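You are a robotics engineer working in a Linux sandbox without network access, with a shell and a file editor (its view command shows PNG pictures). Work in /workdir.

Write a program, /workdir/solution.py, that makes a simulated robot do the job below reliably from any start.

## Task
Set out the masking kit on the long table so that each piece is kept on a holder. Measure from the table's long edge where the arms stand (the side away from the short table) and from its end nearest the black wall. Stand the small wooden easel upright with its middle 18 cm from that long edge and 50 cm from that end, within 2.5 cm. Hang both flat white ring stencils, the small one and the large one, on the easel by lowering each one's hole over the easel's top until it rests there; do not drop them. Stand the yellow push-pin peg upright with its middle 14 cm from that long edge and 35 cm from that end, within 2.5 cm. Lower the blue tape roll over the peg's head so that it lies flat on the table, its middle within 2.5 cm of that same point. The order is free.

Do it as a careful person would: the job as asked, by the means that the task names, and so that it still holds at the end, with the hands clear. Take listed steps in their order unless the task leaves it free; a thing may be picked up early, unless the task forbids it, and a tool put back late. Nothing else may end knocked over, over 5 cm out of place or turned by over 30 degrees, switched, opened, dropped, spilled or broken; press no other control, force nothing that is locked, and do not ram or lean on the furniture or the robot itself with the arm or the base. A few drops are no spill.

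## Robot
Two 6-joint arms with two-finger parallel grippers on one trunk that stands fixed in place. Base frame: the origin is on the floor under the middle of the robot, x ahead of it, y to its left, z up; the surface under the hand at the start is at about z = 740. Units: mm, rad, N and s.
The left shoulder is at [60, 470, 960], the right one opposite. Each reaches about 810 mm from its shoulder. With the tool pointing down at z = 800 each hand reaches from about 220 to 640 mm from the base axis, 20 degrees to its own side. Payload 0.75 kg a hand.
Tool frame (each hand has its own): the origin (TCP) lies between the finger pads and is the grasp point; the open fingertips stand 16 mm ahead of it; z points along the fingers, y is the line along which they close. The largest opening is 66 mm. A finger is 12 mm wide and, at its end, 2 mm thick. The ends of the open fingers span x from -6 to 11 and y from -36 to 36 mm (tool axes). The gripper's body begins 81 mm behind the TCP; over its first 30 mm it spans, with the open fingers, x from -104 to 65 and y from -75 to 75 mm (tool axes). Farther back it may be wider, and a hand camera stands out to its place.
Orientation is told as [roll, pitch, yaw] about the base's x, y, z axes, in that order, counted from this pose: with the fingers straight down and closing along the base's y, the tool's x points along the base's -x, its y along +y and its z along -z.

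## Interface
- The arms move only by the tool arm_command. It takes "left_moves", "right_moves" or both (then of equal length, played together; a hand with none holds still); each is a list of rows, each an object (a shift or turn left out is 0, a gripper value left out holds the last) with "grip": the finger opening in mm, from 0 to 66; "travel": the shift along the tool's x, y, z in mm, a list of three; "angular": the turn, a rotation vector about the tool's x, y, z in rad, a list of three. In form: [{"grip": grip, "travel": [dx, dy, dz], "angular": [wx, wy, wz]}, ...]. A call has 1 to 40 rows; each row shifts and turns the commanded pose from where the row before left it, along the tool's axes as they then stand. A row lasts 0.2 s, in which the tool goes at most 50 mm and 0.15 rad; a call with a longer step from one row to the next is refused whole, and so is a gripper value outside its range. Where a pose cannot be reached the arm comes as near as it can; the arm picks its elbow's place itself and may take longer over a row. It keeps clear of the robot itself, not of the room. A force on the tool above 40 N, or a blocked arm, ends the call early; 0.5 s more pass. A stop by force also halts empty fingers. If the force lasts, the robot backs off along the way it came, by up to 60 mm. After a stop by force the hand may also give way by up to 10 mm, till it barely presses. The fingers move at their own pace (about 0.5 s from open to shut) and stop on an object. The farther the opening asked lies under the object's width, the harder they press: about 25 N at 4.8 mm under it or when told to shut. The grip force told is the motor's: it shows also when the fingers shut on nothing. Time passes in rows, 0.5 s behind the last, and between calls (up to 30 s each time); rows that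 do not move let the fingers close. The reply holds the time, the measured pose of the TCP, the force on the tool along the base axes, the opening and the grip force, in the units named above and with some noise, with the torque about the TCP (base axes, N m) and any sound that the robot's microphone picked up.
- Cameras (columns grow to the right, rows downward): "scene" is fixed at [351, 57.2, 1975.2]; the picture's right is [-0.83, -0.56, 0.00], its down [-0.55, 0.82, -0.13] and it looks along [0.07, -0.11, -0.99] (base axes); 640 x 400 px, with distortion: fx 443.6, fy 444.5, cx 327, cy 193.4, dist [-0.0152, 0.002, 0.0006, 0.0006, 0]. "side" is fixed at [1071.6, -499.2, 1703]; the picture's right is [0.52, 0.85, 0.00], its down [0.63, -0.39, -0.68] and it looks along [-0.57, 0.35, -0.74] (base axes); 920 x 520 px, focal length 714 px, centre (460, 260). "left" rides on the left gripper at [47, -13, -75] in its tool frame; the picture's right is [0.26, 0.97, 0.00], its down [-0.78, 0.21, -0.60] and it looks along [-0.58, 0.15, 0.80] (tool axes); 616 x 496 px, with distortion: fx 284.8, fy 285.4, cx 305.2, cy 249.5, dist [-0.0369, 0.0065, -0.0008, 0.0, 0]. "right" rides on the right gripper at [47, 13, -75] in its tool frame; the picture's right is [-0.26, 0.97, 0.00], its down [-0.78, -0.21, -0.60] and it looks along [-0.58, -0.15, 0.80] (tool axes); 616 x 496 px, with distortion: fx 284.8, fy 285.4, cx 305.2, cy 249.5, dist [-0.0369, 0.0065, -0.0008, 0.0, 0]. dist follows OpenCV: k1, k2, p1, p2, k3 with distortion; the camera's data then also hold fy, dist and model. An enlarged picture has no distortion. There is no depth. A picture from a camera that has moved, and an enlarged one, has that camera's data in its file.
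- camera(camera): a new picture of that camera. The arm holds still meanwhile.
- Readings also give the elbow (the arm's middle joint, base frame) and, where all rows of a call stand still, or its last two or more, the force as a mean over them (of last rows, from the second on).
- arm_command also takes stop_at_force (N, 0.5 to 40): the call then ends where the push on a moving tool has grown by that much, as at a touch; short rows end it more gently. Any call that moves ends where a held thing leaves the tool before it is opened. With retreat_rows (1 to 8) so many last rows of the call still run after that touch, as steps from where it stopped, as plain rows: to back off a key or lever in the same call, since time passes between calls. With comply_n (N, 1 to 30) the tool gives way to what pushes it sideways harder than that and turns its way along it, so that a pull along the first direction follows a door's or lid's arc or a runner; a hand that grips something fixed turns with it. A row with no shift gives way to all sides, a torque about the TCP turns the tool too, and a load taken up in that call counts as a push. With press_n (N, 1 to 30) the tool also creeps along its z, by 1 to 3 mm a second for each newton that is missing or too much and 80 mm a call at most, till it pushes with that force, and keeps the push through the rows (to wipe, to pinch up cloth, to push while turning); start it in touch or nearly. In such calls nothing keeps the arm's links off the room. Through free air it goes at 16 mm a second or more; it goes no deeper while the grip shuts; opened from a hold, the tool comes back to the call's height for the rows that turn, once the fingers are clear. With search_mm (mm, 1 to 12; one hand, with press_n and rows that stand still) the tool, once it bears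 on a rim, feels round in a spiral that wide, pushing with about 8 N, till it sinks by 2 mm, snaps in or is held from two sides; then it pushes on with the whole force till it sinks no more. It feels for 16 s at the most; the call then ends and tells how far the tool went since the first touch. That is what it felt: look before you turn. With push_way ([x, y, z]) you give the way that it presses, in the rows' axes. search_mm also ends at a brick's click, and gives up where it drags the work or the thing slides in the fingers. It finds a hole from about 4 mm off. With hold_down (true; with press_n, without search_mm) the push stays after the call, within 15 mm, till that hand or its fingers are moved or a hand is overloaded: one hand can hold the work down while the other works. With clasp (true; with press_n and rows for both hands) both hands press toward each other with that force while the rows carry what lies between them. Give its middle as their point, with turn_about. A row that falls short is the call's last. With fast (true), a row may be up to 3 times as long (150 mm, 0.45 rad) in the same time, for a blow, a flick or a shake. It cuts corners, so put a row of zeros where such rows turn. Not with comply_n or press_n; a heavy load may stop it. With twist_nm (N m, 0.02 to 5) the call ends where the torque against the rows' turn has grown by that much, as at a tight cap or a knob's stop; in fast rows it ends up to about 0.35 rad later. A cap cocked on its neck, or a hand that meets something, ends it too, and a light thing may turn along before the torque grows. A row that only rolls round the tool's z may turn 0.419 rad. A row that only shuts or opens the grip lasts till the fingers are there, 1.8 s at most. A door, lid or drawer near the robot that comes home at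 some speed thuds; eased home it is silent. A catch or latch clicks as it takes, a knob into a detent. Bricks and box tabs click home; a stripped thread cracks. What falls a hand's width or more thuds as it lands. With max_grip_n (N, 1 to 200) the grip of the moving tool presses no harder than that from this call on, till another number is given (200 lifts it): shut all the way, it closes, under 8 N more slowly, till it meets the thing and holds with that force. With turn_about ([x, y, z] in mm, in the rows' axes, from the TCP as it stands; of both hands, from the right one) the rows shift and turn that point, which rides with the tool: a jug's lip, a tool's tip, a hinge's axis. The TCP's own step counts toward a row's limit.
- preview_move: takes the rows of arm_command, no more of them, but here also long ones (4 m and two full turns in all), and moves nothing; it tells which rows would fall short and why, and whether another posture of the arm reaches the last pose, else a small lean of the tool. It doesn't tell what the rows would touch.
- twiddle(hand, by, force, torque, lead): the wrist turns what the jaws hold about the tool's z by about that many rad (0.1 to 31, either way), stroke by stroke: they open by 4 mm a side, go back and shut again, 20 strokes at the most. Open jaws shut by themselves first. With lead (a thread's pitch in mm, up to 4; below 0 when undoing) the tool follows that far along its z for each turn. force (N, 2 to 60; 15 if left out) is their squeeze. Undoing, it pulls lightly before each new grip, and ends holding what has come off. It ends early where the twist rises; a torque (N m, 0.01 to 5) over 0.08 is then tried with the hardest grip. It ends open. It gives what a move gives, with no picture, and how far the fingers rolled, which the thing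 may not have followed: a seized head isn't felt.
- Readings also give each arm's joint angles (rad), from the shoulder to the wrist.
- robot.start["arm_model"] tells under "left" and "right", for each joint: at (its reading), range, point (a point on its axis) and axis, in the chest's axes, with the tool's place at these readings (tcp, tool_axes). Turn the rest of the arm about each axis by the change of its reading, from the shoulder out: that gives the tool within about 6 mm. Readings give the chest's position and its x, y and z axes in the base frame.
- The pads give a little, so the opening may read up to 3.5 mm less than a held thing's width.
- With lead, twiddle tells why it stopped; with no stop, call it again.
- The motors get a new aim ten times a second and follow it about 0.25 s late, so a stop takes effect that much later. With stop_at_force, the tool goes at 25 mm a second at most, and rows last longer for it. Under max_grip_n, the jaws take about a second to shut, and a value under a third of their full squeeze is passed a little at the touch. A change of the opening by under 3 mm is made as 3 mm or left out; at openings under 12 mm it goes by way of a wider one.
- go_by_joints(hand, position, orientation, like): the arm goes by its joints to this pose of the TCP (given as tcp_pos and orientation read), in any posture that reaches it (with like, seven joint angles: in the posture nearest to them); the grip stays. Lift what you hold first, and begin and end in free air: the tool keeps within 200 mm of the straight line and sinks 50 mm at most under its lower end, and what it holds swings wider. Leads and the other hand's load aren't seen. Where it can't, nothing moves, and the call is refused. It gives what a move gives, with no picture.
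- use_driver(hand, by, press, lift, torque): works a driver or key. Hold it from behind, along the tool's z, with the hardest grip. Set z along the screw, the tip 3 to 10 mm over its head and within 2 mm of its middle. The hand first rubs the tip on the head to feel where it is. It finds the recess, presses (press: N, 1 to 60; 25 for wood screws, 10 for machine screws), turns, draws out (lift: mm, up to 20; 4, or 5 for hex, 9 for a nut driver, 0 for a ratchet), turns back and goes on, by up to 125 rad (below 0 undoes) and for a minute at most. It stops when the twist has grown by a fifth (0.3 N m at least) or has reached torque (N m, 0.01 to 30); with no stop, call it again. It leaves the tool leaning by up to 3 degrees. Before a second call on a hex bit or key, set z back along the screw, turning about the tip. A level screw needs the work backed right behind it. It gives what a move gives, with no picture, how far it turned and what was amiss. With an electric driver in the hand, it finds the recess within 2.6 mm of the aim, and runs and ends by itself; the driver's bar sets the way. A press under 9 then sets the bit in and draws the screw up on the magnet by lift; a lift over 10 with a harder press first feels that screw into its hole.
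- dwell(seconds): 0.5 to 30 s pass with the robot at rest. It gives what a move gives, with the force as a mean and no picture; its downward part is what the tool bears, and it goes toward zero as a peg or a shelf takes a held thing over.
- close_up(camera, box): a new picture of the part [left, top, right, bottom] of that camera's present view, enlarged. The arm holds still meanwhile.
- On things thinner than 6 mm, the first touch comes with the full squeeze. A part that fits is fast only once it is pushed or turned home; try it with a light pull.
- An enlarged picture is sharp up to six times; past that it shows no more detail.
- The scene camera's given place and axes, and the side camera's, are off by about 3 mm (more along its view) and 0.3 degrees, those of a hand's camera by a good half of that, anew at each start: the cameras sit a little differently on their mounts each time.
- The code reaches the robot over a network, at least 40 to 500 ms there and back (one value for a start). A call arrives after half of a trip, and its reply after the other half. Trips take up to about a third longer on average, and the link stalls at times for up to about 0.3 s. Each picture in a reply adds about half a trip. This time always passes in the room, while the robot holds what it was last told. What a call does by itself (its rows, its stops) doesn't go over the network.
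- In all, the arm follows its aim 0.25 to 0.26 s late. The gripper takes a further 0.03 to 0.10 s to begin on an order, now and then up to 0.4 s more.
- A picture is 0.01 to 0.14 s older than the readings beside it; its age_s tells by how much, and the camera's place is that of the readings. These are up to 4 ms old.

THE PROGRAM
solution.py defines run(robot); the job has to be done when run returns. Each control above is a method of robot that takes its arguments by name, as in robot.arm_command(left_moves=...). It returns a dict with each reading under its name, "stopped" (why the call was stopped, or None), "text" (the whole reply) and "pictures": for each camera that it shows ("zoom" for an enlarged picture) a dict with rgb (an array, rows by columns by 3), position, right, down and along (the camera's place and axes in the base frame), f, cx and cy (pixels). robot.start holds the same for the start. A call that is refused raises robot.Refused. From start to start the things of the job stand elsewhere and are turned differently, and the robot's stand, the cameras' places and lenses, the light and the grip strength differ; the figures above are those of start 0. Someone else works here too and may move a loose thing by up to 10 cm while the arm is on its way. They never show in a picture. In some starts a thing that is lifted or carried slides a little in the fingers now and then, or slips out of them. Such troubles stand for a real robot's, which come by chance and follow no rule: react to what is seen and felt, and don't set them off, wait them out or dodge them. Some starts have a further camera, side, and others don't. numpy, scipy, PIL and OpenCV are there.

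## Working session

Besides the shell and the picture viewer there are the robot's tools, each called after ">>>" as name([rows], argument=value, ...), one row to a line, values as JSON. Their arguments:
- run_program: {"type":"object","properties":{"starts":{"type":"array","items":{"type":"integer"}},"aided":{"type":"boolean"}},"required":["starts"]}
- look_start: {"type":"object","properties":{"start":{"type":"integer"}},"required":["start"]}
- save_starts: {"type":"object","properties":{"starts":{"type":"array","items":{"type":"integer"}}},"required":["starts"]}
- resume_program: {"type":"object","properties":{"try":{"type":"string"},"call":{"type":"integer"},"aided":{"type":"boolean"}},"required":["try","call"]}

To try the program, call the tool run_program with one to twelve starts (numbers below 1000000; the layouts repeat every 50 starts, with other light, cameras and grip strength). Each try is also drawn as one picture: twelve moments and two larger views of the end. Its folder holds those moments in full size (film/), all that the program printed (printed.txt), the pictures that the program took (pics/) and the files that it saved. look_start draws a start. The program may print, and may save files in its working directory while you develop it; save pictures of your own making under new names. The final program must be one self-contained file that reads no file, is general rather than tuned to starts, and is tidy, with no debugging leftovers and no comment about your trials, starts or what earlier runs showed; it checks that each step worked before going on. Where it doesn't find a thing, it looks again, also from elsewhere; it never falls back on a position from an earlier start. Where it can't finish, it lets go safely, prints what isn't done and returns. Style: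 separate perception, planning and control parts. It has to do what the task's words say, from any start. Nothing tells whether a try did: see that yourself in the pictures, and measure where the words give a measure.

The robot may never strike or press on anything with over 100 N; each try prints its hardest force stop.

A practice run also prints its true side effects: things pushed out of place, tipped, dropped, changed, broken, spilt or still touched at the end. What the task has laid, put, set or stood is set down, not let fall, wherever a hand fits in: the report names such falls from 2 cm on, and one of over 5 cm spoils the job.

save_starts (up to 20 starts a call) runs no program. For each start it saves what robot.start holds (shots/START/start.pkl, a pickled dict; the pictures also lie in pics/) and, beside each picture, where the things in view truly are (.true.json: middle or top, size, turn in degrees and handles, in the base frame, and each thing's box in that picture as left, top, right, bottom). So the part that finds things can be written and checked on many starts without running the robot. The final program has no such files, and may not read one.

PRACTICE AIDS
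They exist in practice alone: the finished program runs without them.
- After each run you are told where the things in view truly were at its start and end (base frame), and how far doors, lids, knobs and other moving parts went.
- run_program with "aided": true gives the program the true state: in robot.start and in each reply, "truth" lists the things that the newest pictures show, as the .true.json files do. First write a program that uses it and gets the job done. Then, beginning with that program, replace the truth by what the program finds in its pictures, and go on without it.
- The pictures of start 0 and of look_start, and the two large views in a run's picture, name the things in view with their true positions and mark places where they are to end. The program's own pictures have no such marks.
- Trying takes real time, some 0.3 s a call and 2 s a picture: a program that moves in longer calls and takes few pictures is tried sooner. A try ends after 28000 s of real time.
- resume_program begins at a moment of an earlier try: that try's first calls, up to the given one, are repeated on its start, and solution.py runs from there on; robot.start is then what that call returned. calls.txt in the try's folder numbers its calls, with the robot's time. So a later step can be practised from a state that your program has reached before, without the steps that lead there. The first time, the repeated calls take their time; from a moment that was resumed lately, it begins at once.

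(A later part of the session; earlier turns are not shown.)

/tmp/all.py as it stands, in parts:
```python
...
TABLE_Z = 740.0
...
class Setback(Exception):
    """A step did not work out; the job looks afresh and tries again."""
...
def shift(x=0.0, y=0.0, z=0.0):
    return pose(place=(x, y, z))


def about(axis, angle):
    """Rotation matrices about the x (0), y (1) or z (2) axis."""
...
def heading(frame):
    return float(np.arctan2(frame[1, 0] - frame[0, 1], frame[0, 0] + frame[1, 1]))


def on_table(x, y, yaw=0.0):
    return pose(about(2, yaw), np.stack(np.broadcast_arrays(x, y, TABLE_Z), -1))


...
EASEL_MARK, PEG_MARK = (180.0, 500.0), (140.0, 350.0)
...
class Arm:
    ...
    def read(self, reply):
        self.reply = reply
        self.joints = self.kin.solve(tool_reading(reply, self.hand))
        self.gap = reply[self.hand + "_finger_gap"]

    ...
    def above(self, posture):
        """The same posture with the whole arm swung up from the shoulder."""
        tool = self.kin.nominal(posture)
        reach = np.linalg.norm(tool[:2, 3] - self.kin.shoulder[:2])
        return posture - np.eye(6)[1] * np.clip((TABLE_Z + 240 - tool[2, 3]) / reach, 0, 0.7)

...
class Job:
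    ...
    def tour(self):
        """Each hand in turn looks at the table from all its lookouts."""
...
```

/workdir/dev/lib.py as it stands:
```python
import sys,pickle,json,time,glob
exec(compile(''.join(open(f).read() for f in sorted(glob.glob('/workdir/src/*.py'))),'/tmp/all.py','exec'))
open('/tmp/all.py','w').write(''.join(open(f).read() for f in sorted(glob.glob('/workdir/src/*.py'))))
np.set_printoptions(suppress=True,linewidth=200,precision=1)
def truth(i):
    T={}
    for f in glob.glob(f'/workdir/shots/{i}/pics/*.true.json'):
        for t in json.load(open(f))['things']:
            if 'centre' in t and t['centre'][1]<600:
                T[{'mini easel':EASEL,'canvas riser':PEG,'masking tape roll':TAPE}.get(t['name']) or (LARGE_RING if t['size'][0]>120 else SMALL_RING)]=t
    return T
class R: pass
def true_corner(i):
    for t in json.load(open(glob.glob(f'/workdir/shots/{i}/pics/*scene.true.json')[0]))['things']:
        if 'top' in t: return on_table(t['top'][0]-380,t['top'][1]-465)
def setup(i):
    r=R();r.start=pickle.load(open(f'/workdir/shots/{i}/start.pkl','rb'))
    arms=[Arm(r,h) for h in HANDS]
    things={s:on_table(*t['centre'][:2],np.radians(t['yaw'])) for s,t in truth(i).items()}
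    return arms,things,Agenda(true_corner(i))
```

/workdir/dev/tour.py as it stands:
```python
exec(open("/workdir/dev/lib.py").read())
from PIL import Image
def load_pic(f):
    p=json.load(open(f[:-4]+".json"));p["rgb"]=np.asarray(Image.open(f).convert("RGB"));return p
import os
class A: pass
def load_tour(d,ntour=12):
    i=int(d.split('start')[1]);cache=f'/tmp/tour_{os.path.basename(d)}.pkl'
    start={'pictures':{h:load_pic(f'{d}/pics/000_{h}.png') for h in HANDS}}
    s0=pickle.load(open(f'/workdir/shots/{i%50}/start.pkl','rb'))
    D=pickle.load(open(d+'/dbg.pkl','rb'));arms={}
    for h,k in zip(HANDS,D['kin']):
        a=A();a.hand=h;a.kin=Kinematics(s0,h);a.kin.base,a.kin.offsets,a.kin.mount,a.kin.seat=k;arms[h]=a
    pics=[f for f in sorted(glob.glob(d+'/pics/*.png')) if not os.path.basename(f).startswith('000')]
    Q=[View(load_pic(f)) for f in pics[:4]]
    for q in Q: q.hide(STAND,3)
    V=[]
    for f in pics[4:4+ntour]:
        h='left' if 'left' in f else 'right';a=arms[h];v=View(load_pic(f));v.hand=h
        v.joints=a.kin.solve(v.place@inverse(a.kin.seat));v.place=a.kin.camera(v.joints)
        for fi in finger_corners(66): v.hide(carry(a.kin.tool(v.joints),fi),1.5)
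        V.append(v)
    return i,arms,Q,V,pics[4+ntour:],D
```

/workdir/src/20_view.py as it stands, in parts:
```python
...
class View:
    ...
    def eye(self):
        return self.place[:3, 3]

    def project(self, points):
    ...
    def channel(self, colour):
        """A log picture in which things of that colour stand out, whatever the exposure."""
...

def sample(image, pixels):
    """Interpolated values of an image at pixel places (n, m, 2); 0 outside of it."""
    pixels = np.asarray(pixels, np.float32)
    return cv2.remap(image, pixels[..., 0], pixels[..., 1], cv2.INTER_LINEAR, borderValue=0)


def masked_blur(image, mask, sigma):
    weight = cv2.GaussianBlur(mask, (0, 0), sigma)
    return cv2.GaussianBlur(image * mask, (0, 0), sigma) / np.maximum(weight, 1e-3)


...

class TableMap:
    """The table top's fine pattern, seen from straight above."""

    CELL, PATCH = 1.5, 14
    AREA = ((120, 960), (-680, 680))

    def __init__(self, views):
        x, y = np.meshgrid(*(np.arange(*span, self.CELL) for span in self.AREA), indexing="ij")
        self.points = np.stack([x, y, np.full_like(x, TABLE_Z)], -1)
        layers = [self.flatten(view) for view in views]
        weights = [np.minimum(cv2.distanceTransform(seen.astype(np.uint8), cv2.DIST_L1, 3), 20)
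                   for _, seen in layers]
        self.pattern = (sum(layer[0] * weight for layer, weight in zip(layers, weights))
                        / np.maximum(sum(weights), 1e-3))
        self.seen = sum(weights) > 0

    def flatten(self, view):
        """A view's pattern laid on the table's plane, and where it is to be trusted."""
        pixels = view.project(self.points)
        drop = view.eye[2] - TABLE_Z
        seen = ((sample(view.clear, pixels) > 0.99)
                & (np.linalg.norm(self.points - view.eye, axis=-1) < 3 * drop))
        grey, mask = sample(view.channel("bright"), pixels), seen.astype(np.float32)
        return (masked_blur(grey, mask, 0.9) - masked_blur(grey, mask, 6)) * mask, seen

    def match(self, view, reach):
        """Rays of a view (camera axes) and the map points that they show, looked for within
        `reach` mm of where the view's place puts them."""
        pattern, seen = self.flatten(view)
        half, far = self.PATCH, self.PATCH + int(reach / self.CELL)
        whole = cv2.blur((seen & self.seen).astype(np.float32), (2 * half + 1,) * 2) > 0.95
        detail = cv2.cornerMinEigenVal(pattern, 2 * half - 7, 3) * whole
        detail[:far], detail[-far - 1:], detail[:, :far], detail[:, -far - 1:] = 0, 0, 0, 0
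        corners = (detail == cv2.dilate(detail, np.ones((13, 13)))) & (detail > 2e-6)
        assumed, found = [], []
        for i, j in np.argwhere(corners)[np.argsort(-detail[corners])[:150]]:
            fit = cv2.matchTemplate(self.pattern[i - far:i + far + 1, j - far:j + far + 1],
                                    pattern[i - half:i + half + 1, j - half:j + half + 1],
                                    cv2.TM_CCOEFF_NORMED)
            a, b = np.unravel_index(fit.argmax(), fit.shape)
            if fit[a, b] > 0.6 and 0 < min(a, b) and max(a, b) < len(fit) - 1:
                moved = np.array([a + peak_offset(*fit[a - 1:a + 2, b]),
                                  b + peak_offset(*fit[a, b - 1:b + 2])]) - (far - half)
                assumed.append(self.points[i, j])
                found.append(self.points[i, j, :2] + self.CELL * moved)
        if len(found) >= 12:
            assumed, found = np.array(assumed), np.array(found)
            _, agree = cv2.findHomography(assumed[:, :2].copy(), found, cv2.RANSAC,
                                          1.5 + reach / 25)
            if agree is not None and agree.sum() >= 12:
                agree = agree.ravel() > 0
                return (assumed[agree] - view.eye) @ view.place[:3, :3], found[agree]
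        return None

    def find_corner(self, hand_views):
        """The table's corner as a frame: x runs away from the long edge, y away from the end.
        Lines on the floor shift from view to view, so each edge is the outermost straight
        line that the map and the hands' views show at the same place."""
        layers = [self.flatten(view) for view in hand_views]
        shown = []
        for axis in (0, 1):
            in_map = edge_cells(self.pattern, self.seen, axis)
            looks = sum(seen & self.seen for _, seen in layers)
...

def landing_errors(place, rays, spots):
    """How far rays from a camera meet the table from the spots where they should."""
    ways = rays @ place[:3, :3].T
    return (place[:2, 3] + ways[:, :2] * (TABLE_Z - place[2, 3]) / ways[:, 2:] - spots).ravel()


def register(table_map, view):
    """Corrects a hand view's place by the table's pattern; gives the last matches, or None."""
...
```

View /workdir/viz/a.png

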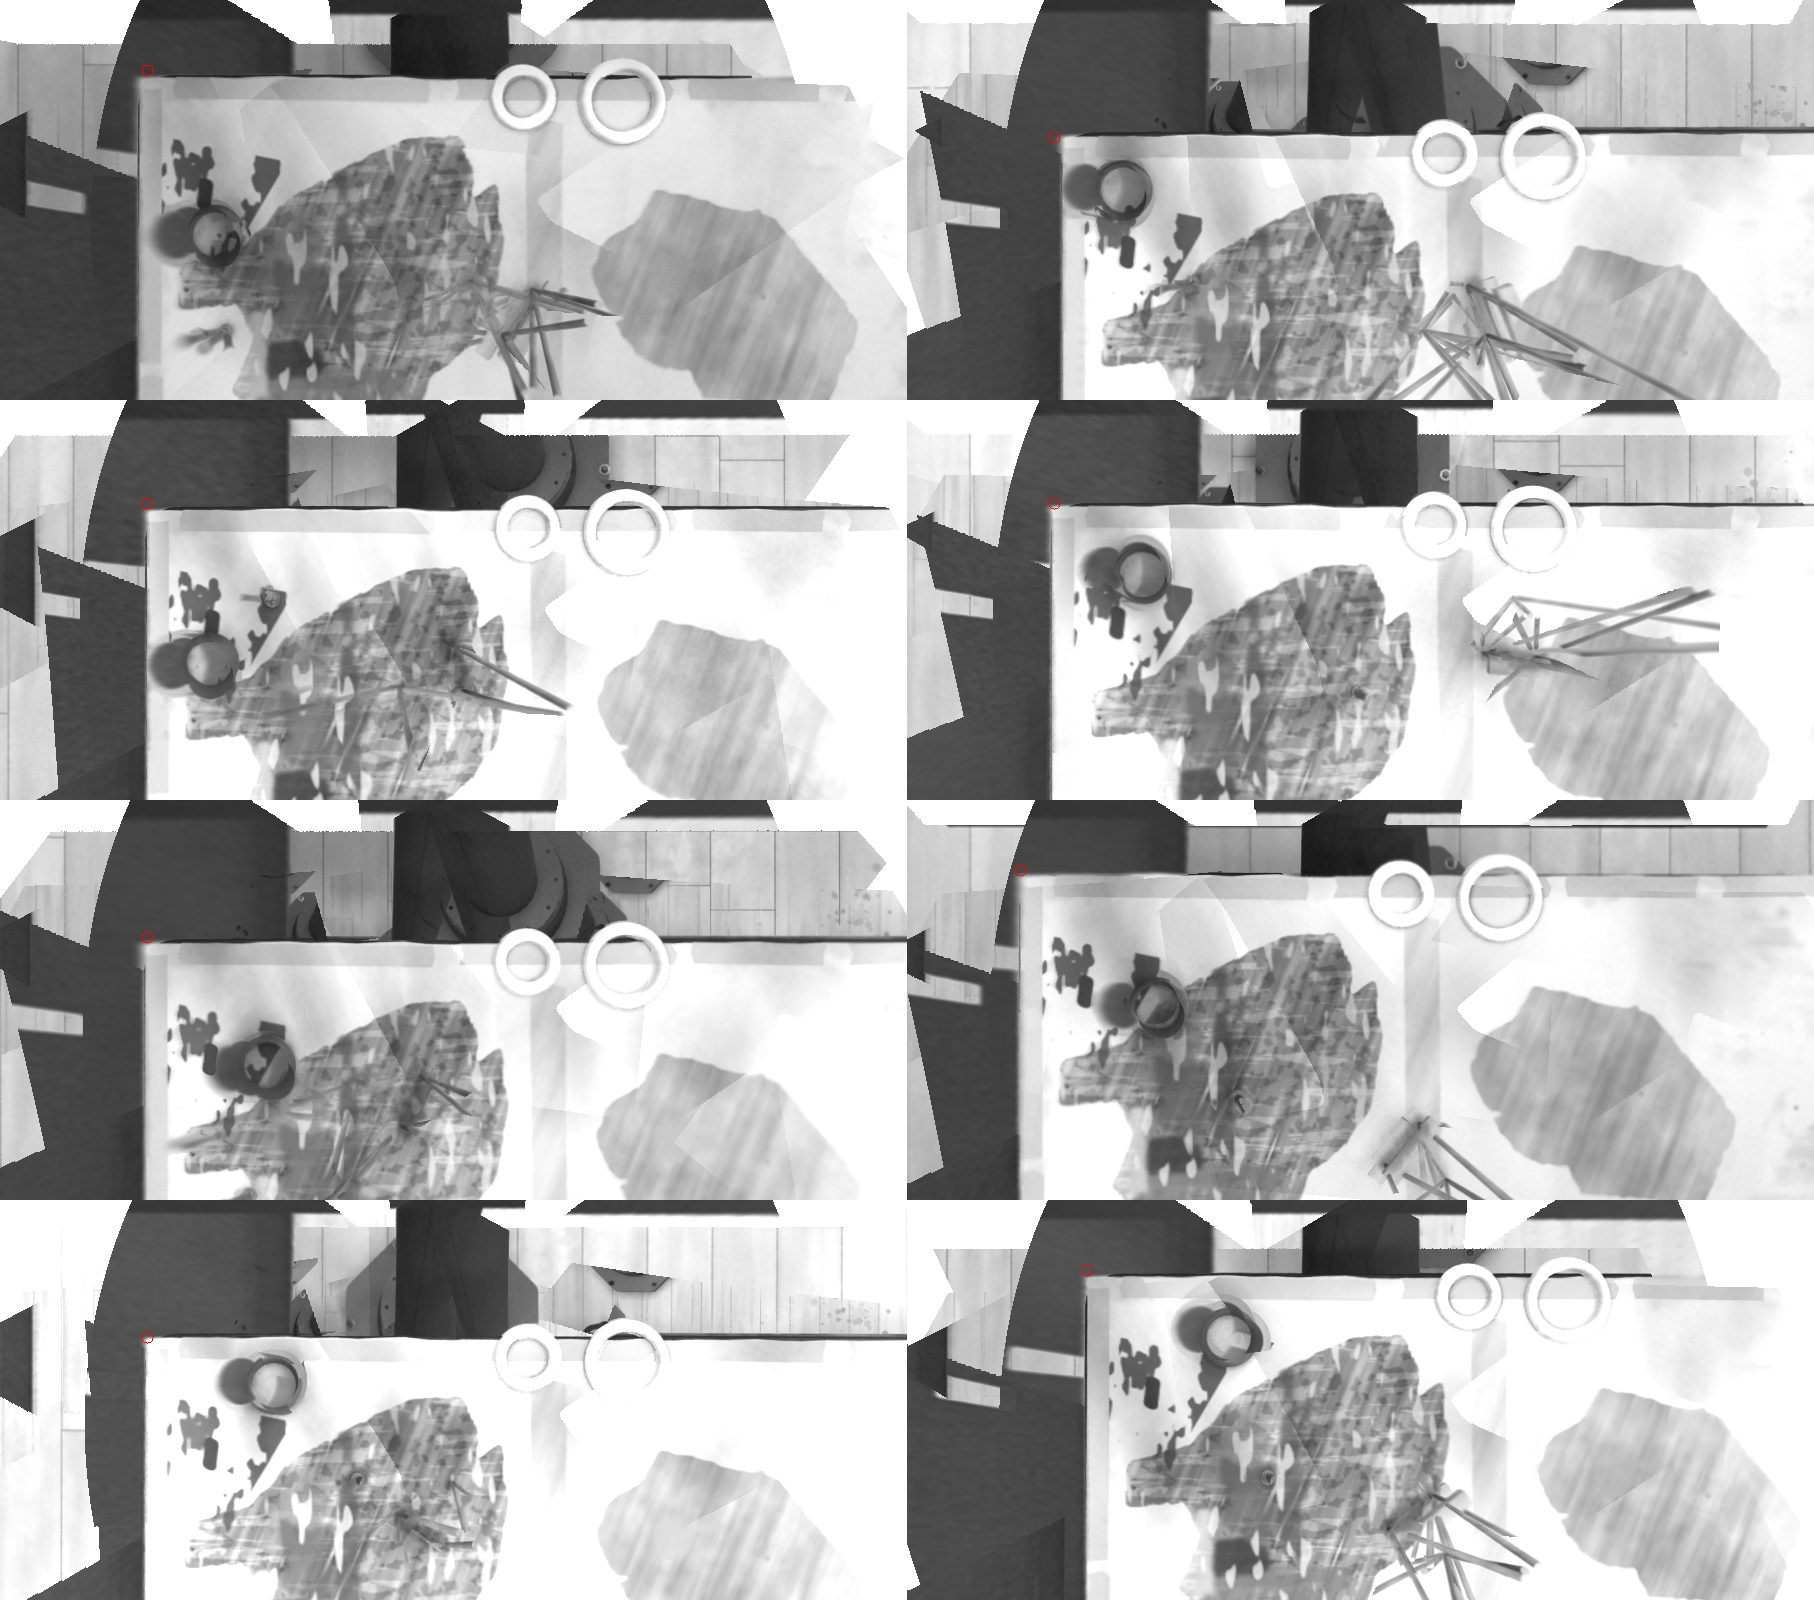

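```bash
cd /workdir; python - <<'EOF'
import re
s=open('src/20_view.py').read()
a=s.index('class TableMap:'); b=s.index('    def match(self')
s=s[:a]+'''class TableMap:
    """The table top's brightness and fine pattern, seen from straight above."""

    CELL, PATCH = 1.5, 14
    AREA = ((120, 960), (-680, 680))
    RIM = 3.0   # the table's dark top shows this far beyond its paper cover

    def __init__(self, views):
        x, y = np.meshgrid(*(np.arange(*span, self.CELL) for span in self.AREA), indexing="ij")
        self.points = np.stack([x, y, np.full_like(x, TABLE_Z)], -1)
        *layers, seen = map(np.array, zip(*map(self.flatten, views)))
        weights = np.array([np.minimum(cv2.distanceTransform(part, cv2.DIST_L1, 3), 20)
                            for part in seen.astype(np.uint8)])
        self.grey, self.pattern = (layers * weights).sum(1) / np.maximum(weights.sum(0), 1e-3)
        self.seen = seen.any(0)

    def flatten(self, view):
        """A view's brightness and pattern on the table's plane, and where they can be trusted."""
        pixels = view.project(self.points)
        drop = view.eye[2] - TABLE_Z
        seen = ((sample(view.clear, pixels) > 0.99)
                & (np.linalg.norm(self.points - view.eye, axis=-1) < 3 * drop))
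        grey, mask = sample(view.channel("bright"), pixels), seen.astype(np.float32)
        return grey, (masked_blur(grey, mask, 0.9) - masked_blur(grey, mask, 6)) * mask, seen

'''+s[b:]
s=s.replace("        pattern, seen = self.flatten(view)\n","        _, pattern, seen = self.flatten(view)\n")
a=s.index('    def find_corner'); b=s.index('def landing_errors')
s=s[:a]+'''    def darkest(self, views):
        """Each cell as dark as any view shows it; NaN where none does. Beyond the table's edges
        some view meets the black wall or the robot's stand, so the top stands out brightly."""
        darkest = np.where(self.seen, self.grey, np.nan)
        for grey, _, seen in map(self.flatten, views):
            grey -= np.median((grey - self.grey)[seen & self.seen])
            darkest = np.fmin(darkest, np.where(seen, grey, np.nan))
        return darkest

    def find_corner(self, views):
        """The table's corner as a frame: x runs away from the long edge, y away from the end."""
        darkest = self.darkest(views)

        def strongest_rise(axis, yaw, along):
            """Over the straight lines across an axis: the most rise in brightness, and where."""
            across = np.arange(*self.AREA[axis], 1.0)
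            spots = np.zeros((len(across), len(along), 3))
            spots[..., axis], spots[..., 1 - axis] = across[:, None], along
            cells = (spots @ about(2, yaw).T - self.points[0, 0]) / self.CELL
            grey = sample(darkest, cells[..., 1::-1])
            grey[grey == 0] = np.nan
            rise = np.nan_to_num(1 - np.exp(grey[:-6] - grey[6:])).clip(-0.5, 1).mean(1)
            return rise.max(), across[3:-3][rise.argmax()] - self.RIM, yaw

        front, edge, yaw = max(strongest_rise(0, yaw, np.arange(-400, 400, 4.0))
                               for yaw in np.arange(-0.12, 0.12, 0.002))
        side, end, _ = strongest_rise(1, yaw, np.arange(edge + 20, edge + 400, 2.0))
        if min(front, side) < 0.25:
            raise Setback("an edge of the table is not to be seen")
        print(front, side)
        return on_table(0, 0, yaw) @ shift(edge, end)


'''+s[b:]
open('src/20_view.py','w').write(s)
EOF
cat > dev/t_corner0.py <<'EOF'
exec(open('/workdir/dev/tour.py').read())
for d in sorted(glob.glob('/workdir/runs/008_start*'))[:8]:
    i,arms,Q,V,rest,D=load_tour(d)
    tm=TableMap(Q)
    V=[v for v in V if register(tm,v) is not None]
    t=time.time();c=tm.find_corner(V);t=time.time()-t
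    tc=true_corner(i)
    # map shift from first truth vs first fits
    T=truth(i); first={}
    for n,name,g,f,_ in D['fits'][:8]: first.setdefault(name,f)
    P=[(first[s.name][:2,3],np.array(T[s]['centre'][:2])) for s in T if s.name in first and np.linalg.norm(first[s.name][:2,3]-T[s]['centre'][:2])<30]
    a,b=map(np.array,zip(*P)); M,_=cv2.estimateAffinePartial2D(a,b,method=cv2.LMEDS)
    out=[]
    for mk in ((0,0),EASEL_MARK,PEG_MARK):
        p=(c@shift(*mk))[:2,3]; out.append(M@[*p,1]-(tc@shift(*mk))[:2,3])
    print(i,len(V),c[:2,3],round(np.degrees(heading(c)),2),tc[:2,3],'err',*out,'scale %.4f'%np.hypot(*M[0,:2]),round(t,1))
EOF
python dev/t_corner0.py
```

```text
0.5982411 0.7137146
0 10 [ 231.3 -679.9] -0.23 [ 225. -460.] err [   1.5 -208.4] [   1.8 -211.2] [   1.6 -210.4] scale 0.9952 2.5
0.59138894 0.58568037
1 10 [ 319.8 -452.7] 0.23 [ 325. -460.] err [ 2.8 -4.6] [ 1.9 -5.1] [ 2.1 -4.9] scale 0.9985 1.6
0.6160103 0.92972684
3 10 [ 279.6 -680.6] -0.11 [ 275. -460.] err [   1.3 -221.4] [   3.4 -220.6] [   2.8 -220.9] scale 1.0028 1.7
0.6104725 0.94258046
4 10 [ 273.6 -680.5] -0.11 [ 275. -460.] err [   1.9 -217.1] [   1.5 -218.6] [   1.6 -218.1] scale 0.9972 1.6
0.5814531 0.5085031
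5 10 [ 330. -467.] 0.0 [ 325. -460.] err [ 1.4 -5. ] [ 1.9 -5.4] [ 1.8 -5.3] scale 0.9996 1.8
0.43127513 0.7475618
6 10 [ 227.3 -679.9] -0.23 [ 225. -510.] err [   2.3 -170.3] [   3.5 -169.3] [   3.2 -169.6] scale 1.0026 1.6
0.5763477 0.628429
7 10 [ 320.3 -465.6] -0.46 [ 325. -460.] err [ 0.9 -4.3] [ 2.5 -5.4] [ 2.  -5.1] scale 0.9992 1.6
0.62749815 0.63025993
8 10 [ 231. -413.] 0.0 [ 225. -410.] err [ 2.8 -3.8] [ 2.2 -1.9] [ 2.5 -2.5] scale 1.0030 2.1
```

```bash
cd /workdir; python - <<'EOF'
s=open('src/20_view.py').read()
s=s.replace('''def sample(image, pixels):
    """Interpolated values of an image at pixel places (n, m, 2); 0 outside of it."""
    pixels = np.asarray(pixels, np.float32)
    return cv2.remap(image, pixels[..., 0], pixels[..., 1], cv2.INTER_LINEAR, borderValue=0)''','''def sample(image, pixels, outside=0.0):
    """Interpolated values of an image at pixel places (n, m, 2)."""
    pixels = np.asarray(pixels, np.float32)
    return cv2.remap(image, pixels[..., 0], pixels[..., 1], cv2.INTER_LINEAR, borderValue=outside)''')
s=s.replace('''            grey = sample(darkest, cells[..., 1::-1])
            grey[grey == 0] = np.nan
''','''            grey = sample(darkest, cells[..., 1::-1], np.nan)
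''')
s=s.replace("across[3:-3][rise.argmax()] - self.RIM, yaw","across[3:-3][rise.argmax()], yaw").replace("shift(edge, end)","shift(edge - self.RIM, end)")
s=s.replace("RIM = 3.0   # the table's dark top shows this far beyond its paper cover","RIM = 4.0   # along the long edge, the table's dark top shows this far beyond its paper cover")
open('src/20_view.py','w').write(s)
EOF
python dev/t_corner0.py; sed -i '/print(front, side)/d' src/20_view.py; grep -v truth runs/008_start0/log.txt | grep -v 'call ' | cut -c1-210 | head -150
```

```text
0.5982411 0.42326283
0 10 [ 231.1 -469.9] -0.23 [ 225. -460.] err [1.  0.6] [ 1.2 -2.2] [ 1.1 -1.4] scale 0.9952 1.9
0.59138894 0.5875293
1 10 [ 318.8 -449.7] 0.23 [ 325. -460.] err [ 1.8 -1.6] [ 0.9 -2.1] [ 1.1 -1.9] scale 0.9985 1.7
0.6160103 0.53866696
3 10 [ 279.1 -459.6] -0.11 [ 275. -460.] err [1.  0.2] [3.1 1. ] [2.5 0.7] scale 1.0028 1.8
0.6104725 0.55285025
4 10 [ 273.1 -464.5] -0.11 [ 275. -460.] err [ 0.9 -1.7] [ 0.5 -3.2] [ 0.6 -2.7] scale 0.9972 2.2
0.5814531 0.5110677
5 10 [ 329. -464.] 0.0 [ 325. -460.] err [ 0.4 -2. ] [ 0.9 -2.4] [ 0.8 -2.3] scale 0.9996 2.1
0.43127513 0.39946523
6 10 [ 227.  -511.9] -0.23 [ 225. -510.] err [ 1.5 -1.9] [ 2.8 -0.8] [ 2.4 -1.2] scale 1.0026 1.7
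0.5763477 0.6295732
7 10 [ 319.3 -462.6] -0.46 [ 325. -460.] err [-0.1 -1.3] [ 1.6 -2.4] [ 1.1 -2.1] scale 0.9992 1.7
0.62749815 0.63173497
8 10 [ 230. -410.] 0.0 [ 225. -410.] err [ 1.8 -0.8] [1.2 1.1] [1.4 0.6] scale 1.0030 1.8
[  45.3] CAL [0.3, 0.4, 0.4, 0.6, 0.2, 0.5, 0.2, 0.7, 0.3, 0.3] [66, 81, 60, 97, 73, 62, 77, 46, 105, 112]
[  45.3] CAL [0.3, 0.4, 0.4, 0.6, 0.2, 0.5, 0.2, 0.7, 0.3, 0.3] [66, 81, 60, 97, 73, 62, 77, 46, 105, 112]
[  45.3] CORNER [ 234.7 -472.     0. ] yaw 0 tilt 0.0 base [ -6.1 -10.7  -1.3] [(array([-1.5, -0.5, -0.9,  4.8,  0.6, -1.6]), array([ 2.8, -1.6, -0.6])), (array([-0.8, -0.3, -0.7,  0.2,  1.9, -1.7]), array([ 0.
[  45.3]   fit#1 small ring sup 1.00 vis 1.00 [266.4 103.2  -0.4] yaw 0 tilt 0.0 d [ 0.4 -0.8 -0.4] rot [-0. -0.  0.]
[  45.3]   fit#2 large ring sup 0.99 vis 1.00 [271.8 252.   -0.7] yaw -0 tilt 0.2 d [ 1.8 -0.  -0.7] rot [-0.2 -0.1 -0. ]
[  45.3]   fit#3 tape roll sup 0.73 vis 1.00 [ 471.1 -357.4    0.2] yaw 0 tilt 0.1 d [ 1.1 -0.4  0.2] rot [-0.1 -0.   0. ]
[  45.3]   fit#4 peg sup 0.97 vis 1.00 [ 616.1 -341.1   -0.1] yaw 0 tilt 0.2 d [-0.9 -1.1 -0.1] rot [-0.1 -0.1  0. ]
[  45.3]   fit#5 easel sup 0.95 vis 0.74 [567.1  64.7  -0.1] yaw 147 tilt 0.4 d [ 1.1  0.7 -0.1] rot [0.3 0.2 3.1]
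[  45.3] SURVEY 
      small ring: [266.4 103.2  -0.4] yaw 0 tilt 0.0 
      large ring: [271.8 252.   -0.7] yaw -0 tilt 0.2 
      tape roll: [ 471.1 -357.4    0.2] yaw 0 tilt 0.1 
      peg: [ 616.1 -341.1   -0.1] yaw 0 tilt 0.2 
      easel: [567.1  64.7  -0.1] yaw 147 tilt 0.4
[  45.3] PLAN easel ('left', 7.6, 1.2, 'lean 50', '[567.1  64.7  -0.1] yaw 147 tilt 0.4')
[  57.6]   left reach at [547.2 143.6 135.9] err [-1.5 -0.1 -6.9] 0.7deg gap 66.0 gf 0.1 F [-11.0, 5.2, 3.5] 
[  57.6]   fit#6 easel sup 0.86 vis 0.68 [565.   67.2   0.6] yaw 146 tilt 0.1 d [ 1.  -0.5  0.6] rot [ 0.1 -0.1 -1.3]
[  60.3]   left follow at [551.  114.5 104. ] err [-2.1  2.  -9.8] 0.9deg gap 24.0 gf 0.0 F [-14.4, 6.8, 3.6] 
[  62.1]   left settle at [553.4 112.1 116. ] err [ 0.4 -0.4  2.1] 0.2deg gap 24.0 gf 0.0 F [-2.0, 0.4, -7.0] 
[  62.1]   fit#7 easel sup 0.89 vis 0.51 [565.1  66.3  -0.3] yaw 146 tilt 0.1 d [ 0.1 -0.9 -0.3] rot [ 0.1 -0.  -0.1]
[  64.4]   left follow at [557.   92.8  97. ] err [ 1.2  0.2 -0.8] 0.3deg gap 24.0 gf 0.0 F [-14.9, 8.1, 4.8] 
[  64.4]   left settle at [557.   92.8  97. ] err [ 1.2  0.2 -0.8] 0.3deg gap 24.0 gf 0.0 F [-14.9, 8.1, 4.8] 
[  64.4]   fit#8 easel sup 0.87 vis 0.49 [564.8  65.9  -0.9] yaw 146 tilt 0.2 d [-0.3 -0.4 -0.9] rot [ 0.1 -0.1  0.4]
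[  65.9]   left set_grip at [556.7  92.3  96.7] err [ 1.  -0.3 -1.2] 0.3deg gap 5.5 gf 24.8 F [-14.9, 8.5, 4.0] 
[  67.6]   left follow at [556.1  91.8 119.2] err [-0.7 -0.5 -2.4] 0.3deg gap 5.5 gf 25.0 F [-1.3, -1.2, -8.5] 
[  67.6]   fit#9 easel sup 0.94 vis 0.38 [564.7  63.1  21.1] yaw 145 tilt 2.6 d [-0.  -3.2 -0.8] rot [2.4 1.2 0.2]
[  70.4]   left follow at [417.3  55.5 126.4] err [ 0.8  0.7 -1.2] 0.4deg gap 5.5 gf 24.9 F [14.4, -10.6, -7.3] 
[  70.4]   fit#10 easel sup 0.90 vis 0.38 [414.6  28.3  26.8] yaw 120 tilt 0.9 d [-0.1 -1.2  0.1] rot [0.9 0.7 0.5]
[  72.3]   left follow at [417.3  54.9 111.5] err [ 1.2  0.6 -0.6] 0.2deg gap 5.5 gf 25.3 F [-12.1, 9.6, 4.2] 
[  72.3]   left settle at [417.3  54.9 111.5] err [ 1.2  0.6 -0.6] 0.2deg gap 5.5 gf 25.3 F [-12.1, 9.6, 4.2] 
[  72.3]   fit#11 easel sup 0.92 vis 0.38 [415.6  29.2  11.5] yaw 120 tilt 0.2 d [-0.2 -0.1  0.2] rot [ 0.3  0.1 -0. ]
[  74.2]   left follow at [416.3  54.6 101. ] err [0.5 0.7 0.9] 0.3deg gap 5.5 gf 24.9 F [1.8, -0.7, 5.1] 
[  74.2]   left settle at [416.3  54.6 101. ] err [0.5 0.7 0.9] 0.3deg gap 5.5 gf 24.9 F [1.8, -0.7, 5.1] 
[  75.3]   left set_grip at [415.5  55.4  97.5] err [-0.3  1.5 -2.6] 0.6deg gap 16.5 gf 0.0 F [-2.9, 2.6, 4.6] 
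[  79.8] PUT easel [414.7  28.    0. ] yaw 120 tilt 0.0
[  82.4]   fit#12 small ring sup 1.00 vis 1.00 [266.3 103.2  -0.4] yaw 0 tilt 0.0 d [-0.  -0.  -0.4] rot [-0. -0.  0.]
[  82.4]   fit#13 large ring sup 0.97 vis 1.00 [271.8 252.   -0.7] yaw -0 tilt 0.2 d [ 0.  -0.  -0.7] rot [-0.2 -0.1 -0. ]
[  82.4]   fit#14 tape roll sup 0.74 vis 1.00 [ 471.2 -357.4    0.2] yaw -0 tilt 0.1 d [0.  0.  0.2] rot [-0.1 -0.  -0. ]
[  82.4]   fit#15 peg sup 0.97 vis 1.00 [ 616.1 -341.1   -0.1] yaw 0 tilt 0.2 d [ 0.   0.  -0.1] rot [-0.1 -0.1  0. ]
[  82.4]   fit#16 easel sup 0.98 vis 0.77 [413.6  31.5   0. ] yaw 123 tilt 0.3 d [1.9 0.5 0. ] rot [0.  0.3 2.5]
[  82.4] SURVEY 
      small ring: [266.3 103.2  -0.4] yaw 0 tilt 0.0 
      large ring: [271.8 252.   -0.7] yaw -0 tilt 0.2 
      tape roll: [ 471.2 -357.4    0.2] yaw -0 tilt 0.1 
      peg: [ 616.1 -341.1   -0.1] yaw 0 tilt 0.2 
      easel: [413.6  31.5   0. ] yaw 123 tilt 0.3
[  82.4] PLAN peg ('right', 22, 0.0, 'lean 0', '[ 616.1 -341.1   -0.1] yaw -75 tilt 0.2')
[  88.5]   right reach at [ 615.6 -344.8   88.1] err [-1.4 -0.3 -9.9] 0.7deg gap 66.0 gf 0.0 F [-27.6, -7.2, -0.1] 
[  88.5]   fit#17 peg sup 0.97 vis 1.00 [ 613.3 -341.4   -0.8] yaw -75 tilt 0.2 d [ 0.2 -0.4 -0.8] rot [-0.  -0.2  0. ]
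[  90.8]   right follow at [ 610.1 -346.1   42.7] err [ -4.1  -1.3 -10.3] 1.3deg gap 50.0 gf 0.0 F [6.2, 2.1, 4.9] 
[  92.6]   right settle at [ 613.8 -344.9   52.2] err [-0.4 -0.1 -0.8] 0.1deg gap 50.0 gf 0.0 F [11.1, 2.1, -7.4] 
[  92.6]   fit#18 peg sup 1.00 vis 1.00 [ 613.3 -341.2   -1.3] yaw -75 tilt 0.2 d [ 0.1  0.3 -1.3] rot [-0.  -0.2 -0. ]
[  94.5]   right follow at [ 614.4 -344.2   30.3] err [0.1 0.4 2.3] 0.7deg gap 50.0 gf 0.1 F [6.0, 1.8, 4.6] 
[  95.3]   right settle at [ 614.3 -344.1   27.4] err [ 0.1  0.5 -0.6] 0.3deg gap 50.0 gf 0.1 F [-13.6, -2.8, 2.8] 
[  95.3]   fit#19 peg sup 1.00 vis 1.00 [ 613.4 -341.2   -1.3] yaw -75 tilt 0.1 d [ 0.  -3.1 -1.3] rot [-0.  -0.1  0. ]
[  97.3]   right set_grip at [ 615.  -344.2   27.8] err [ 0.8  0.3 -0.2] 0.3deg gap 22.2 gf 25.5 F [-19.3, -5.8, 3.6] 
[  98.8]   right follow at [ 616.  -344.1   52.9] err [1.  0.1 0.1] 0.4deg gap 22.2 gf 25.3 F [-4.7, -0.9, -7.2] 
[  98.8]   fit#20 peg sup 1.00 vis 0.62 [ 614.8 -341.5   23.2] yaw -76 tilt 2.1 d [-0.6 -0.2 -1.7] rot [-0.4 -2.1 -0. ]
[ 104.3]   right follow at [ 380.4 -123.7   54.4] err [ 1.2 -0.9 -0.2] 0.5deg gap 22.2 gf 24.8 F [11.2, 10.3, -6.1] 
[ 104.3]   fit#21 peg sup 1.00 vis 0.62 [ 375.8 -122.8   25.2] yaw -15 tilt 0.8 d [-0.1  0.1  0.2] rot [-0.1  0.4  0. ]
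[ 105.9]   right follow at [ 380.3 -123.5   40.6] err [ 1.2 -0.7 -0.8] 0.7deg gap 22.2 gf 24.2 F [0.2, -2.1, 4.3] 
[ 105.9]   right settle at [ 380.3 -123.5   40.6] err [ 1.2 -0.7 -0.8] 0.7deg gap 22.2 gf 24.2 F [0.2, -2.1, 4.3] 
[ 105.9]   fit#22 peg sup 1.00 vis 0.62 [ 375.7 -122.9   11.1] yaw -15 tilt 0.8 d [-0.2 -0.1 -0. ] rot [0.1 0.4 0. ]
[ 107.9]   right follow at [ 379.8 -123.7   28.6] err [ 0.7 -1.  -0.8] 0.3deg gap 22.2 gf 25.0 F [3.0, 1.9, 4.4] 
[ 107.9]   right settle at [ 379.8 -123.7   28.6] err [ 0.7 -1.  -0.8] 0.3deg gap 22.2 gf 25.0 F [3.0, 1.9, 4.4] 
[ 109.7]   right set_grip at [ 379.8 -123.3   28.2] err [ 0.7 -0.6 -1.2] 0.3deg gap 31.2 gf 0.1 F [-2.6, -1.2, -0.3] 
[ 114.3] PUT peg [ 374.7 -122.     0. ] yaw -15 tilt 0.0
[ 117.2]   fit#23 small ring sup 1.00 vis 1.00 [266.3 103.2  -0.4] yaw 0 tilt 0.0 d [-0.   0.  -0.4] rot [-0. -0.  0.]
[ 117.2]   fit#24 large ring sup 0.98 vis 1.00 [271.8 252.   -0.7] yaw -0 tilt 0.2 d [ 0.   0.  -0.7] rot [-0.2 -0.1 -0. ]
[ 117.2]   fit#25 tape roll sup 0.73 vis 1.00 [ 471.2 -357.4    0.2] yaw -0 tilt 0.1 d [-0.   0.   0.2] rot [-0.1 -0.  -0. ]
[ 117.2]   fit#26 peg sup 1.00 vis 1.00 [ 375.9 -125.    -0.1] yaw -15 tilt 0.2 d [ 1.2  0.  -0.1] rot [-0.2 -0.1  0. ]
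[ 117.2]   fit#27 easel sup 0.98 vis 0.77 [413.6  31.5   0. ] yaw 123 tilt 0.3 d [ 0.  -0.1  0. ] rot [0.  0.3 0. ]
[ 117.2] SURVEY 
      small ring: [266.3 103.2  -0.4] yaw 0 tilt 0.0 
      large ring: [271.8 252.   -0.7] yaw -0 tilt 0.2 
      tape roll: [ 471.2 -357.4    0.2] yaw -0 tilt 0.1 
      peg: [ 375.9 -125.    -0.1] yaw -15 tilt 0.2 
      easel: [413.6  31.5   0. ] yaw 123 tilt 0.3
[ 117.2] PLAN tape roll ('right', 13.0, 0.0, 'lean 0', '[ 471.2 -357.4    0.2] yaw -150 tilt 0.1')
[ 124.2]   right reach at [ 435.1 -381.5   85.2] err [-4.7 -1.4 -7.8] 1.0deg gap 66.0 gf 0.1 F [-1.8, -0.7, 5.2] 
[ 124.2]   fit#28 tape roll sup 0.77 vis 0.76 [ 469.4 -355.2    0.4] yaw -150 tilt 0.1 d [-1.8  2.2  0.4] rot [ 0.1  0.1 -0. ]
[ 126.9]   right follow at [ 434.5 -378.3   43. ] err [-3.5 -0.3 -5. ] 0.9deg gap 35.0 gf 0.0 F [4.6, 0.0, 6.0] 
[ 127.8]   right settle at [ 437.3 -378.4   47.1] err [-0.7 -0.5 -0.9] 0.3deg gap 35.0 gf 0.1 F [-1.5, -1.5, -7.3] 
[ 127.8]   fit#29 tape roll sup 0.78 vis 0.61 [ 469.8 -354.6    0.1] yaw -150 tilt 0.1 d [0.4 0.6 0.1] rot [ 0.1  0.  -0. ]
[ 129.9]   right follow at [ 438.8 -376.9   23.1] err [0.3 0.4 0.1] 0.2deg gap 35.0 gf 0.1 F [-9.3, -3.6, 4.5] 
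[ 129.9]   right settle at [ 438.8 -376.9   23.1] err [0.3 0.4 0.1] 0.2deg gap 35.0 gf 0.1 F [-9.3, -3.6, 4.5] 
[ 129.9]   fit#30 tape roll sup 0.80 vis 0.52 [ 469.8 -353.9    0.5] yaw -150 tilt 0.1 d [-0.   0.7  0.5] rot [ 0.1  0.1 -0. ]
[ 131.4]   right set_grip at [ 440.3 -376.9   23.1] err [1.8 0.4 0.1] 0.2deg gap 10.0 gf 24.9 F [-4.2, -1.9, 4.9] 
[ 133.1]   right follow at [ 439.7 -376.3   45.6] err [-0.5  0.6 -2.5] 0.5deg gap 10.0 gf 25.2 F [-2.5, -2.4, -10.5] 
[ 133.1]   fit#31 tape roll sup 0.89 vis 0.36 [ 472.6 -356.6   23.6] yaw -150 tilt 2.5 d [ 1.3 -2.3  0.9] rot [2.6 0.4 0. ]
[ 137.6]   right follow at [ 378.1 -168.8   66.8] err [-0.3 -0.6 -3.4] 0.3deg gap 10.0 gf 25.4 F [-11.5, -12.6, 1.3] 
[ 137.6]   fit#32 tape roll sup 0.89 vis 0.36 [ 375.8 -130.4   44.4] yaw -90 tilt 0.3 d [ 0.2  0.1 -0.2] rot [0.2 0.  0. ]
[ 139.1]   right follow at [ 377.6 -168.1   67.5] err [-0.7  0.3 -3.1] 0.6deg gap 10.0 gf 25.3 F [-11.7, -11.7, 0.9] 
[ 140.9]   right settle at [ 376.7 -168.9   70. ] err [-1.5 -0.5 -0.6] 0.4deg gap 10.0 gf 24.9 F [13.1, 13.1, -6.6] 
[ 140.9]   fit#33 peg sup 0.00 vis 0.00 [ 375.9 -125.     0. ] yaw -15 tilt 0.0 d [0. 0. 0.] rot [0. 0. 0.]
[ 143.2]   right follow at [ 378.3 -168.7   35.9] err [ 0.1 -0.3  1.4] 0.4deg gap 10.0 gf 25.6 F [3.2, 4.3, 4.3] 
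[ 143.2]   right settle at [ 378.3 -168.7   35.9] err [ 0.1 -0.3  1.4] 0.4deg gap 10.0 gf 25.6 F [3.2, 4.3, 4.3] 
[ 143.2]   fit#34 tape roll sup 0.91 vis 0.36 [ 376.5 -130.5   13.7] yaw -90 tilt 0.1 d [ 0.1 -0.1  0.1] rot [ 0.1 -0.3  0. ]
[ 145.3]   right follow at [ 378.7 -168.9   24.9] err [ 0.5 -0.6  2.6] 0.3deg gap 10.0 gf 24.4 F [-3.1, -1.7, 7.5] 
[ 146.2]   right settle at [ 381.2 -165.9   24.3] err [3.  2.5 2.1] 0.7deg gap 10.0 gf 24.7 F [-11.5, -11.3, 7.1] 
[ 148.1]   right set_grip at [ 381.2 -165.4   24.5] err [3.  2.9 2.3] 0.7deg gap 22.0 gf 0.1 F [2.7, 4.0, -0.6] 
[ 152.7] PUT tape roll [ 375.9 -130.     0. ] yaw -90 tilt 0.0
[ 155.5]   fit#35 small ring sup 1.00 vis 1.00 [266.3 103.2  -0.4] yaw 0 tilt 0.0 d [ 0.  -0.  -0.4] rot [-0. -0. -0.]
[ 155.5]   fit#36 large ring sup 0.98 vis 1.00 [271.8 252.   -0.7] yaw -0 tilt 0.2 d [-0.  -0.  -0.7] rot [-0.2 -0.1 -0. ]
[ 155.5]   fit#37 tape roll sup 0.86 vis 1.00 [ 380.9 -130.8    0.3] yaw -90 tilt 0.1 d [ 1.9 -0.9  0.3] rot [-0.  -0.1 -0. ]
[ 155.5]   fit#38 peg sup 1.00 vis 1.00 [ 376.1 -125.5   -0.1] yaw -15 tilt 0.2 d [ 0.1 -0.5 -0.1] rot [-0.2 -0.1 -0. ]
[ 155.5]   fit#39 easel sup 0.98 vis 0.77 [413.6  31.5   0. ] yaw 123 tilt 0.3 d [-0.  0.  0.] rot [ 0.   0.3 -0. ]
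[ 155.5] SURVEY 
      small ring: [266.3 103.2  -0.4] yaw 0 tilt 0.0 
      large ring: [271.8 252.   -0.7] yaw -0 tilt 0.2 
      tape roll: [ 380.9 -130.8    0.3] yaw -90 tilt 0.1 
      peg: [ 376.1 -125.5   -0.1] yaw -15 tilt 0.2 
      easel: [413.6  31.5   0. ] yaw 123 tilt 0.3
[ 155.5] PLAN large ring ('left', 20.0, 2.0, 'lean 30', '[271.8 252.   -0.7] yaw -105 tilt 0.2')
[ 164.3]   left reach at [296.1 187.7  71. ] err [ 0.5 -1.  -4.5] 0.3deg gap 65.8 gf 0.1 F [-2.6, 3.5, 5.2] 
[ 164.3]   fit#40 large ring sup 0.99 vis 0.82 [271.9 249.9  -1.9] yaw -105 tilt 0.2 d [ 0.2  1.  -1.9] rot [ 0.1 -0.2  0. ]
[ 166.8]   left follow at [271.5 194.9  30.8] err [-2.6  2.5 -5.7] 1.0deg gap 41.8 gf 0.1 F [3.0, -1.8, 5.1] 
[ 168.8]   left settle at [274.5 191.3  37.4] err [ 0.4 -1.1  0.9] 0.4deg gap 41.8 gf 0.0 F [1.6, -2.6, -6.5] 
[ 168.8]   fit#41 large ring sup 0.98 vis 0.69 [272.3 249.3  -2.1] yaw -105 tilt 0.2 d [ 0.3  2.4 -2.1] rot [ 0.2 -0.2  0. ]
[ 170.7]   left follow at [265.  195.3  16.6] err [1.7 0.5 0. ] 0.3deg gap 41.8 gf 0.0 F [1.7, -0.6, 5.2] 
[ 170.7]   left settle at [265.  195.3  16.6] err [1.7 0.5 0. ] 0.3deg gap 41.8 gf 0.0 F [1.7, -0.6, 5.2] 
[ 170.7]   fit#42 large ring sup 0.97 vis 0.67 [272.2 249.1  -1.8] yaw -105 tilt 0.2 d [-0.1 -0.2 -1.8] rot [ 0.1 -0.1  0. ]
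[ 172.2]   left follow at [264.3 195.6  14.2] err [ 1.   0.8 -0.4] 0.3deg gap 41.8 gf 0.1 F [0.4, 0.0, 4.6] 
[ 173.2]   left follow at [264.3 195.6  13.8] err [0.9 0.8 1.2] 0.2deg gap 41.5 gf 0.1 F [-1.2, 4.2, 10.6] 
[ 174.3]   left follow at [264.3 195.5  13.8] err [1.  0.7 3.2] 0.1deg gap 41.5 gf 0.1 F [-3.6, 4.2, 12.1] 
[ 175.2]   left relax at [264.7 195.6  13.7] err [ 0.4  0.1 -0.1] 0.3deg gap 41.8 gf 0.2 F [-5.0, 6.1, -0.8] 
[ 177.0]   left set_grip at [266.3 195.6  14.2] err [2.  0.1 0.4] 0.3deg gap 17.0 gf 22.7 F [-0.1, 1.7, 0.9] 
[ 178.7]   left follow at [268.5 195.9  38.1] err [ 2.1  0.3 -1.1] 0.2deg gap 17.0 gf 23.1 F [1.1, -1.7, -8.9] 
[ 178.7]   fit#43 large ring sup 0.90 vis 0.43 [283.  250.8  21.4] yaw -105 tilt 1.0 d [ 5.1  0.4 -2.3] rot [ 0.8 -0.1  0. ]
[ 186.0]   left follow at [362.2  61.5 177.8] err [ 0.7 -0.8 -0.9] 0.4deg gap 17.0 gf 22.4 F [-6.5, 10.8, 1.1] 
[ 186.0]   fit#44 large ring sup 1.00 vis 0.42 [412.3  33.3 170.2] yaw 150 tilt 7.5 d [-1.2  0.1  1.2] rot [ 0.7 -0.7  0. ]
[ 187.4]   left follow at [363.   63.  175.3] err [ 0.5  0.9 -1.5] 0.7deg gap 17.0 gf 22.4 F [-0.6, 2.0, 4.6] 
[ 187.4]   left settle at [363.   63.  175.3] err [ 0.5  0.9 -1.5] 0.7deg gap 17.0 gf 22.4 F [-0.6, 2.0, 4.6] 
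[ 187.4]   fit#45 easel sup 0.99 vis 0.49 [413.3  31.7  -0. ] yaw 122 tilt 0.2 d [-0.3  0.2 -0. ] rot [ 0.1  0.1 -0.2]
[ 191.1]   left follow at [361.3  62.7  59.4] err [-1.2  0.6 -2.5] 0.5deg gap 16.8 gf 22.4 F [-3.4, 5.2, 3.0] 
[ 192.9]   left settle at [362.8  61.9  62.4] err [ 0.3 -0.2  0.5] 0.3deg gap 16.8 gf 22.9 F [5.0, -9.9, -7.9] 
[ 192.9]   fit#46 large ring sup 0.90 vis 0.42 [411.9  33.5  56.3] yaw 150 tilt 8.1 d [-0.8 -0.3  0.4] rot [-0.3 -0.2  0. ]
[ 194.8]   left follow at [363.   62.9  49.8] err [-0.4  0.5  0.6] 0.2deg gap 16.8 gf 22.3 F [-3.0, 6.1, 5.2] 
[ 194.8]   left settle at [363.   62.9  49.8] err [-0.4  0.5  0.6] 0.2deg gap 16.8 gf 22.3 F [-3.0, 6.1, 5.2] 
[ 195.9]   left set_grip at [363.3  62.4  49.3] err [-0.  -0.   0.1] 0.2deg gap 28.8 gf 0.2 F [0.6, -5.1, 3.8] 
[ 200.3] PUT large ring [412.1  33.   42.9] yaw 150 tilt 8.0
[ 203.7]   fit#47 small ring sup 1.00 vis 1.00 [266.4 103.2  -0.4] yaw 0 tilt 0.0 d [ 0.  -0.  -0.4] rot [-0. -0. -0.]
[ 203.7]   fit#48 large ring sup 1.00 vis 1.00 [413.4  32.5  33.5] yaw -0 tilt 7.3 d [ 1.3 -0.5 -9.3] rot [-7.1  1.3 -0. ]
[ 203.7]   fit#49 tape roll sup 0.80 vis 1.00 [ 380.7 -130.8    0.4] yaw -90 tilt 0.1 d [-0.2  0.1  0.4] rot [-0.  -0.1 -0. ]
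[ 203.7]   fit#50 peg sup 1.00 vis 1.00 [ 376.1 -125.5   -0.1] yaw -15 tilt 0.2 d [ 0.   0.  -0.1] rot [-0.2 -0.1  0. ]
[ 203.7]   fit#51 easel sup 1.00 vis 0.57 [412.8  32.   -0. ] yaw 122 tilt 0.2 d [-0.8 -2.5 -0. ] rot [ 0.1  0.2 -0.4]
[ 203.7] SURVEY 
      small ring: [266.4 103.2  -0.4] yaw 0 tilt 0.0 
      large ring: [413.4  32.5  33.5] yaw -0 tilt 7.3 
      tape roll: [ 380.7 -130.8    0.4] yaw -90 tilt 0.1 
```

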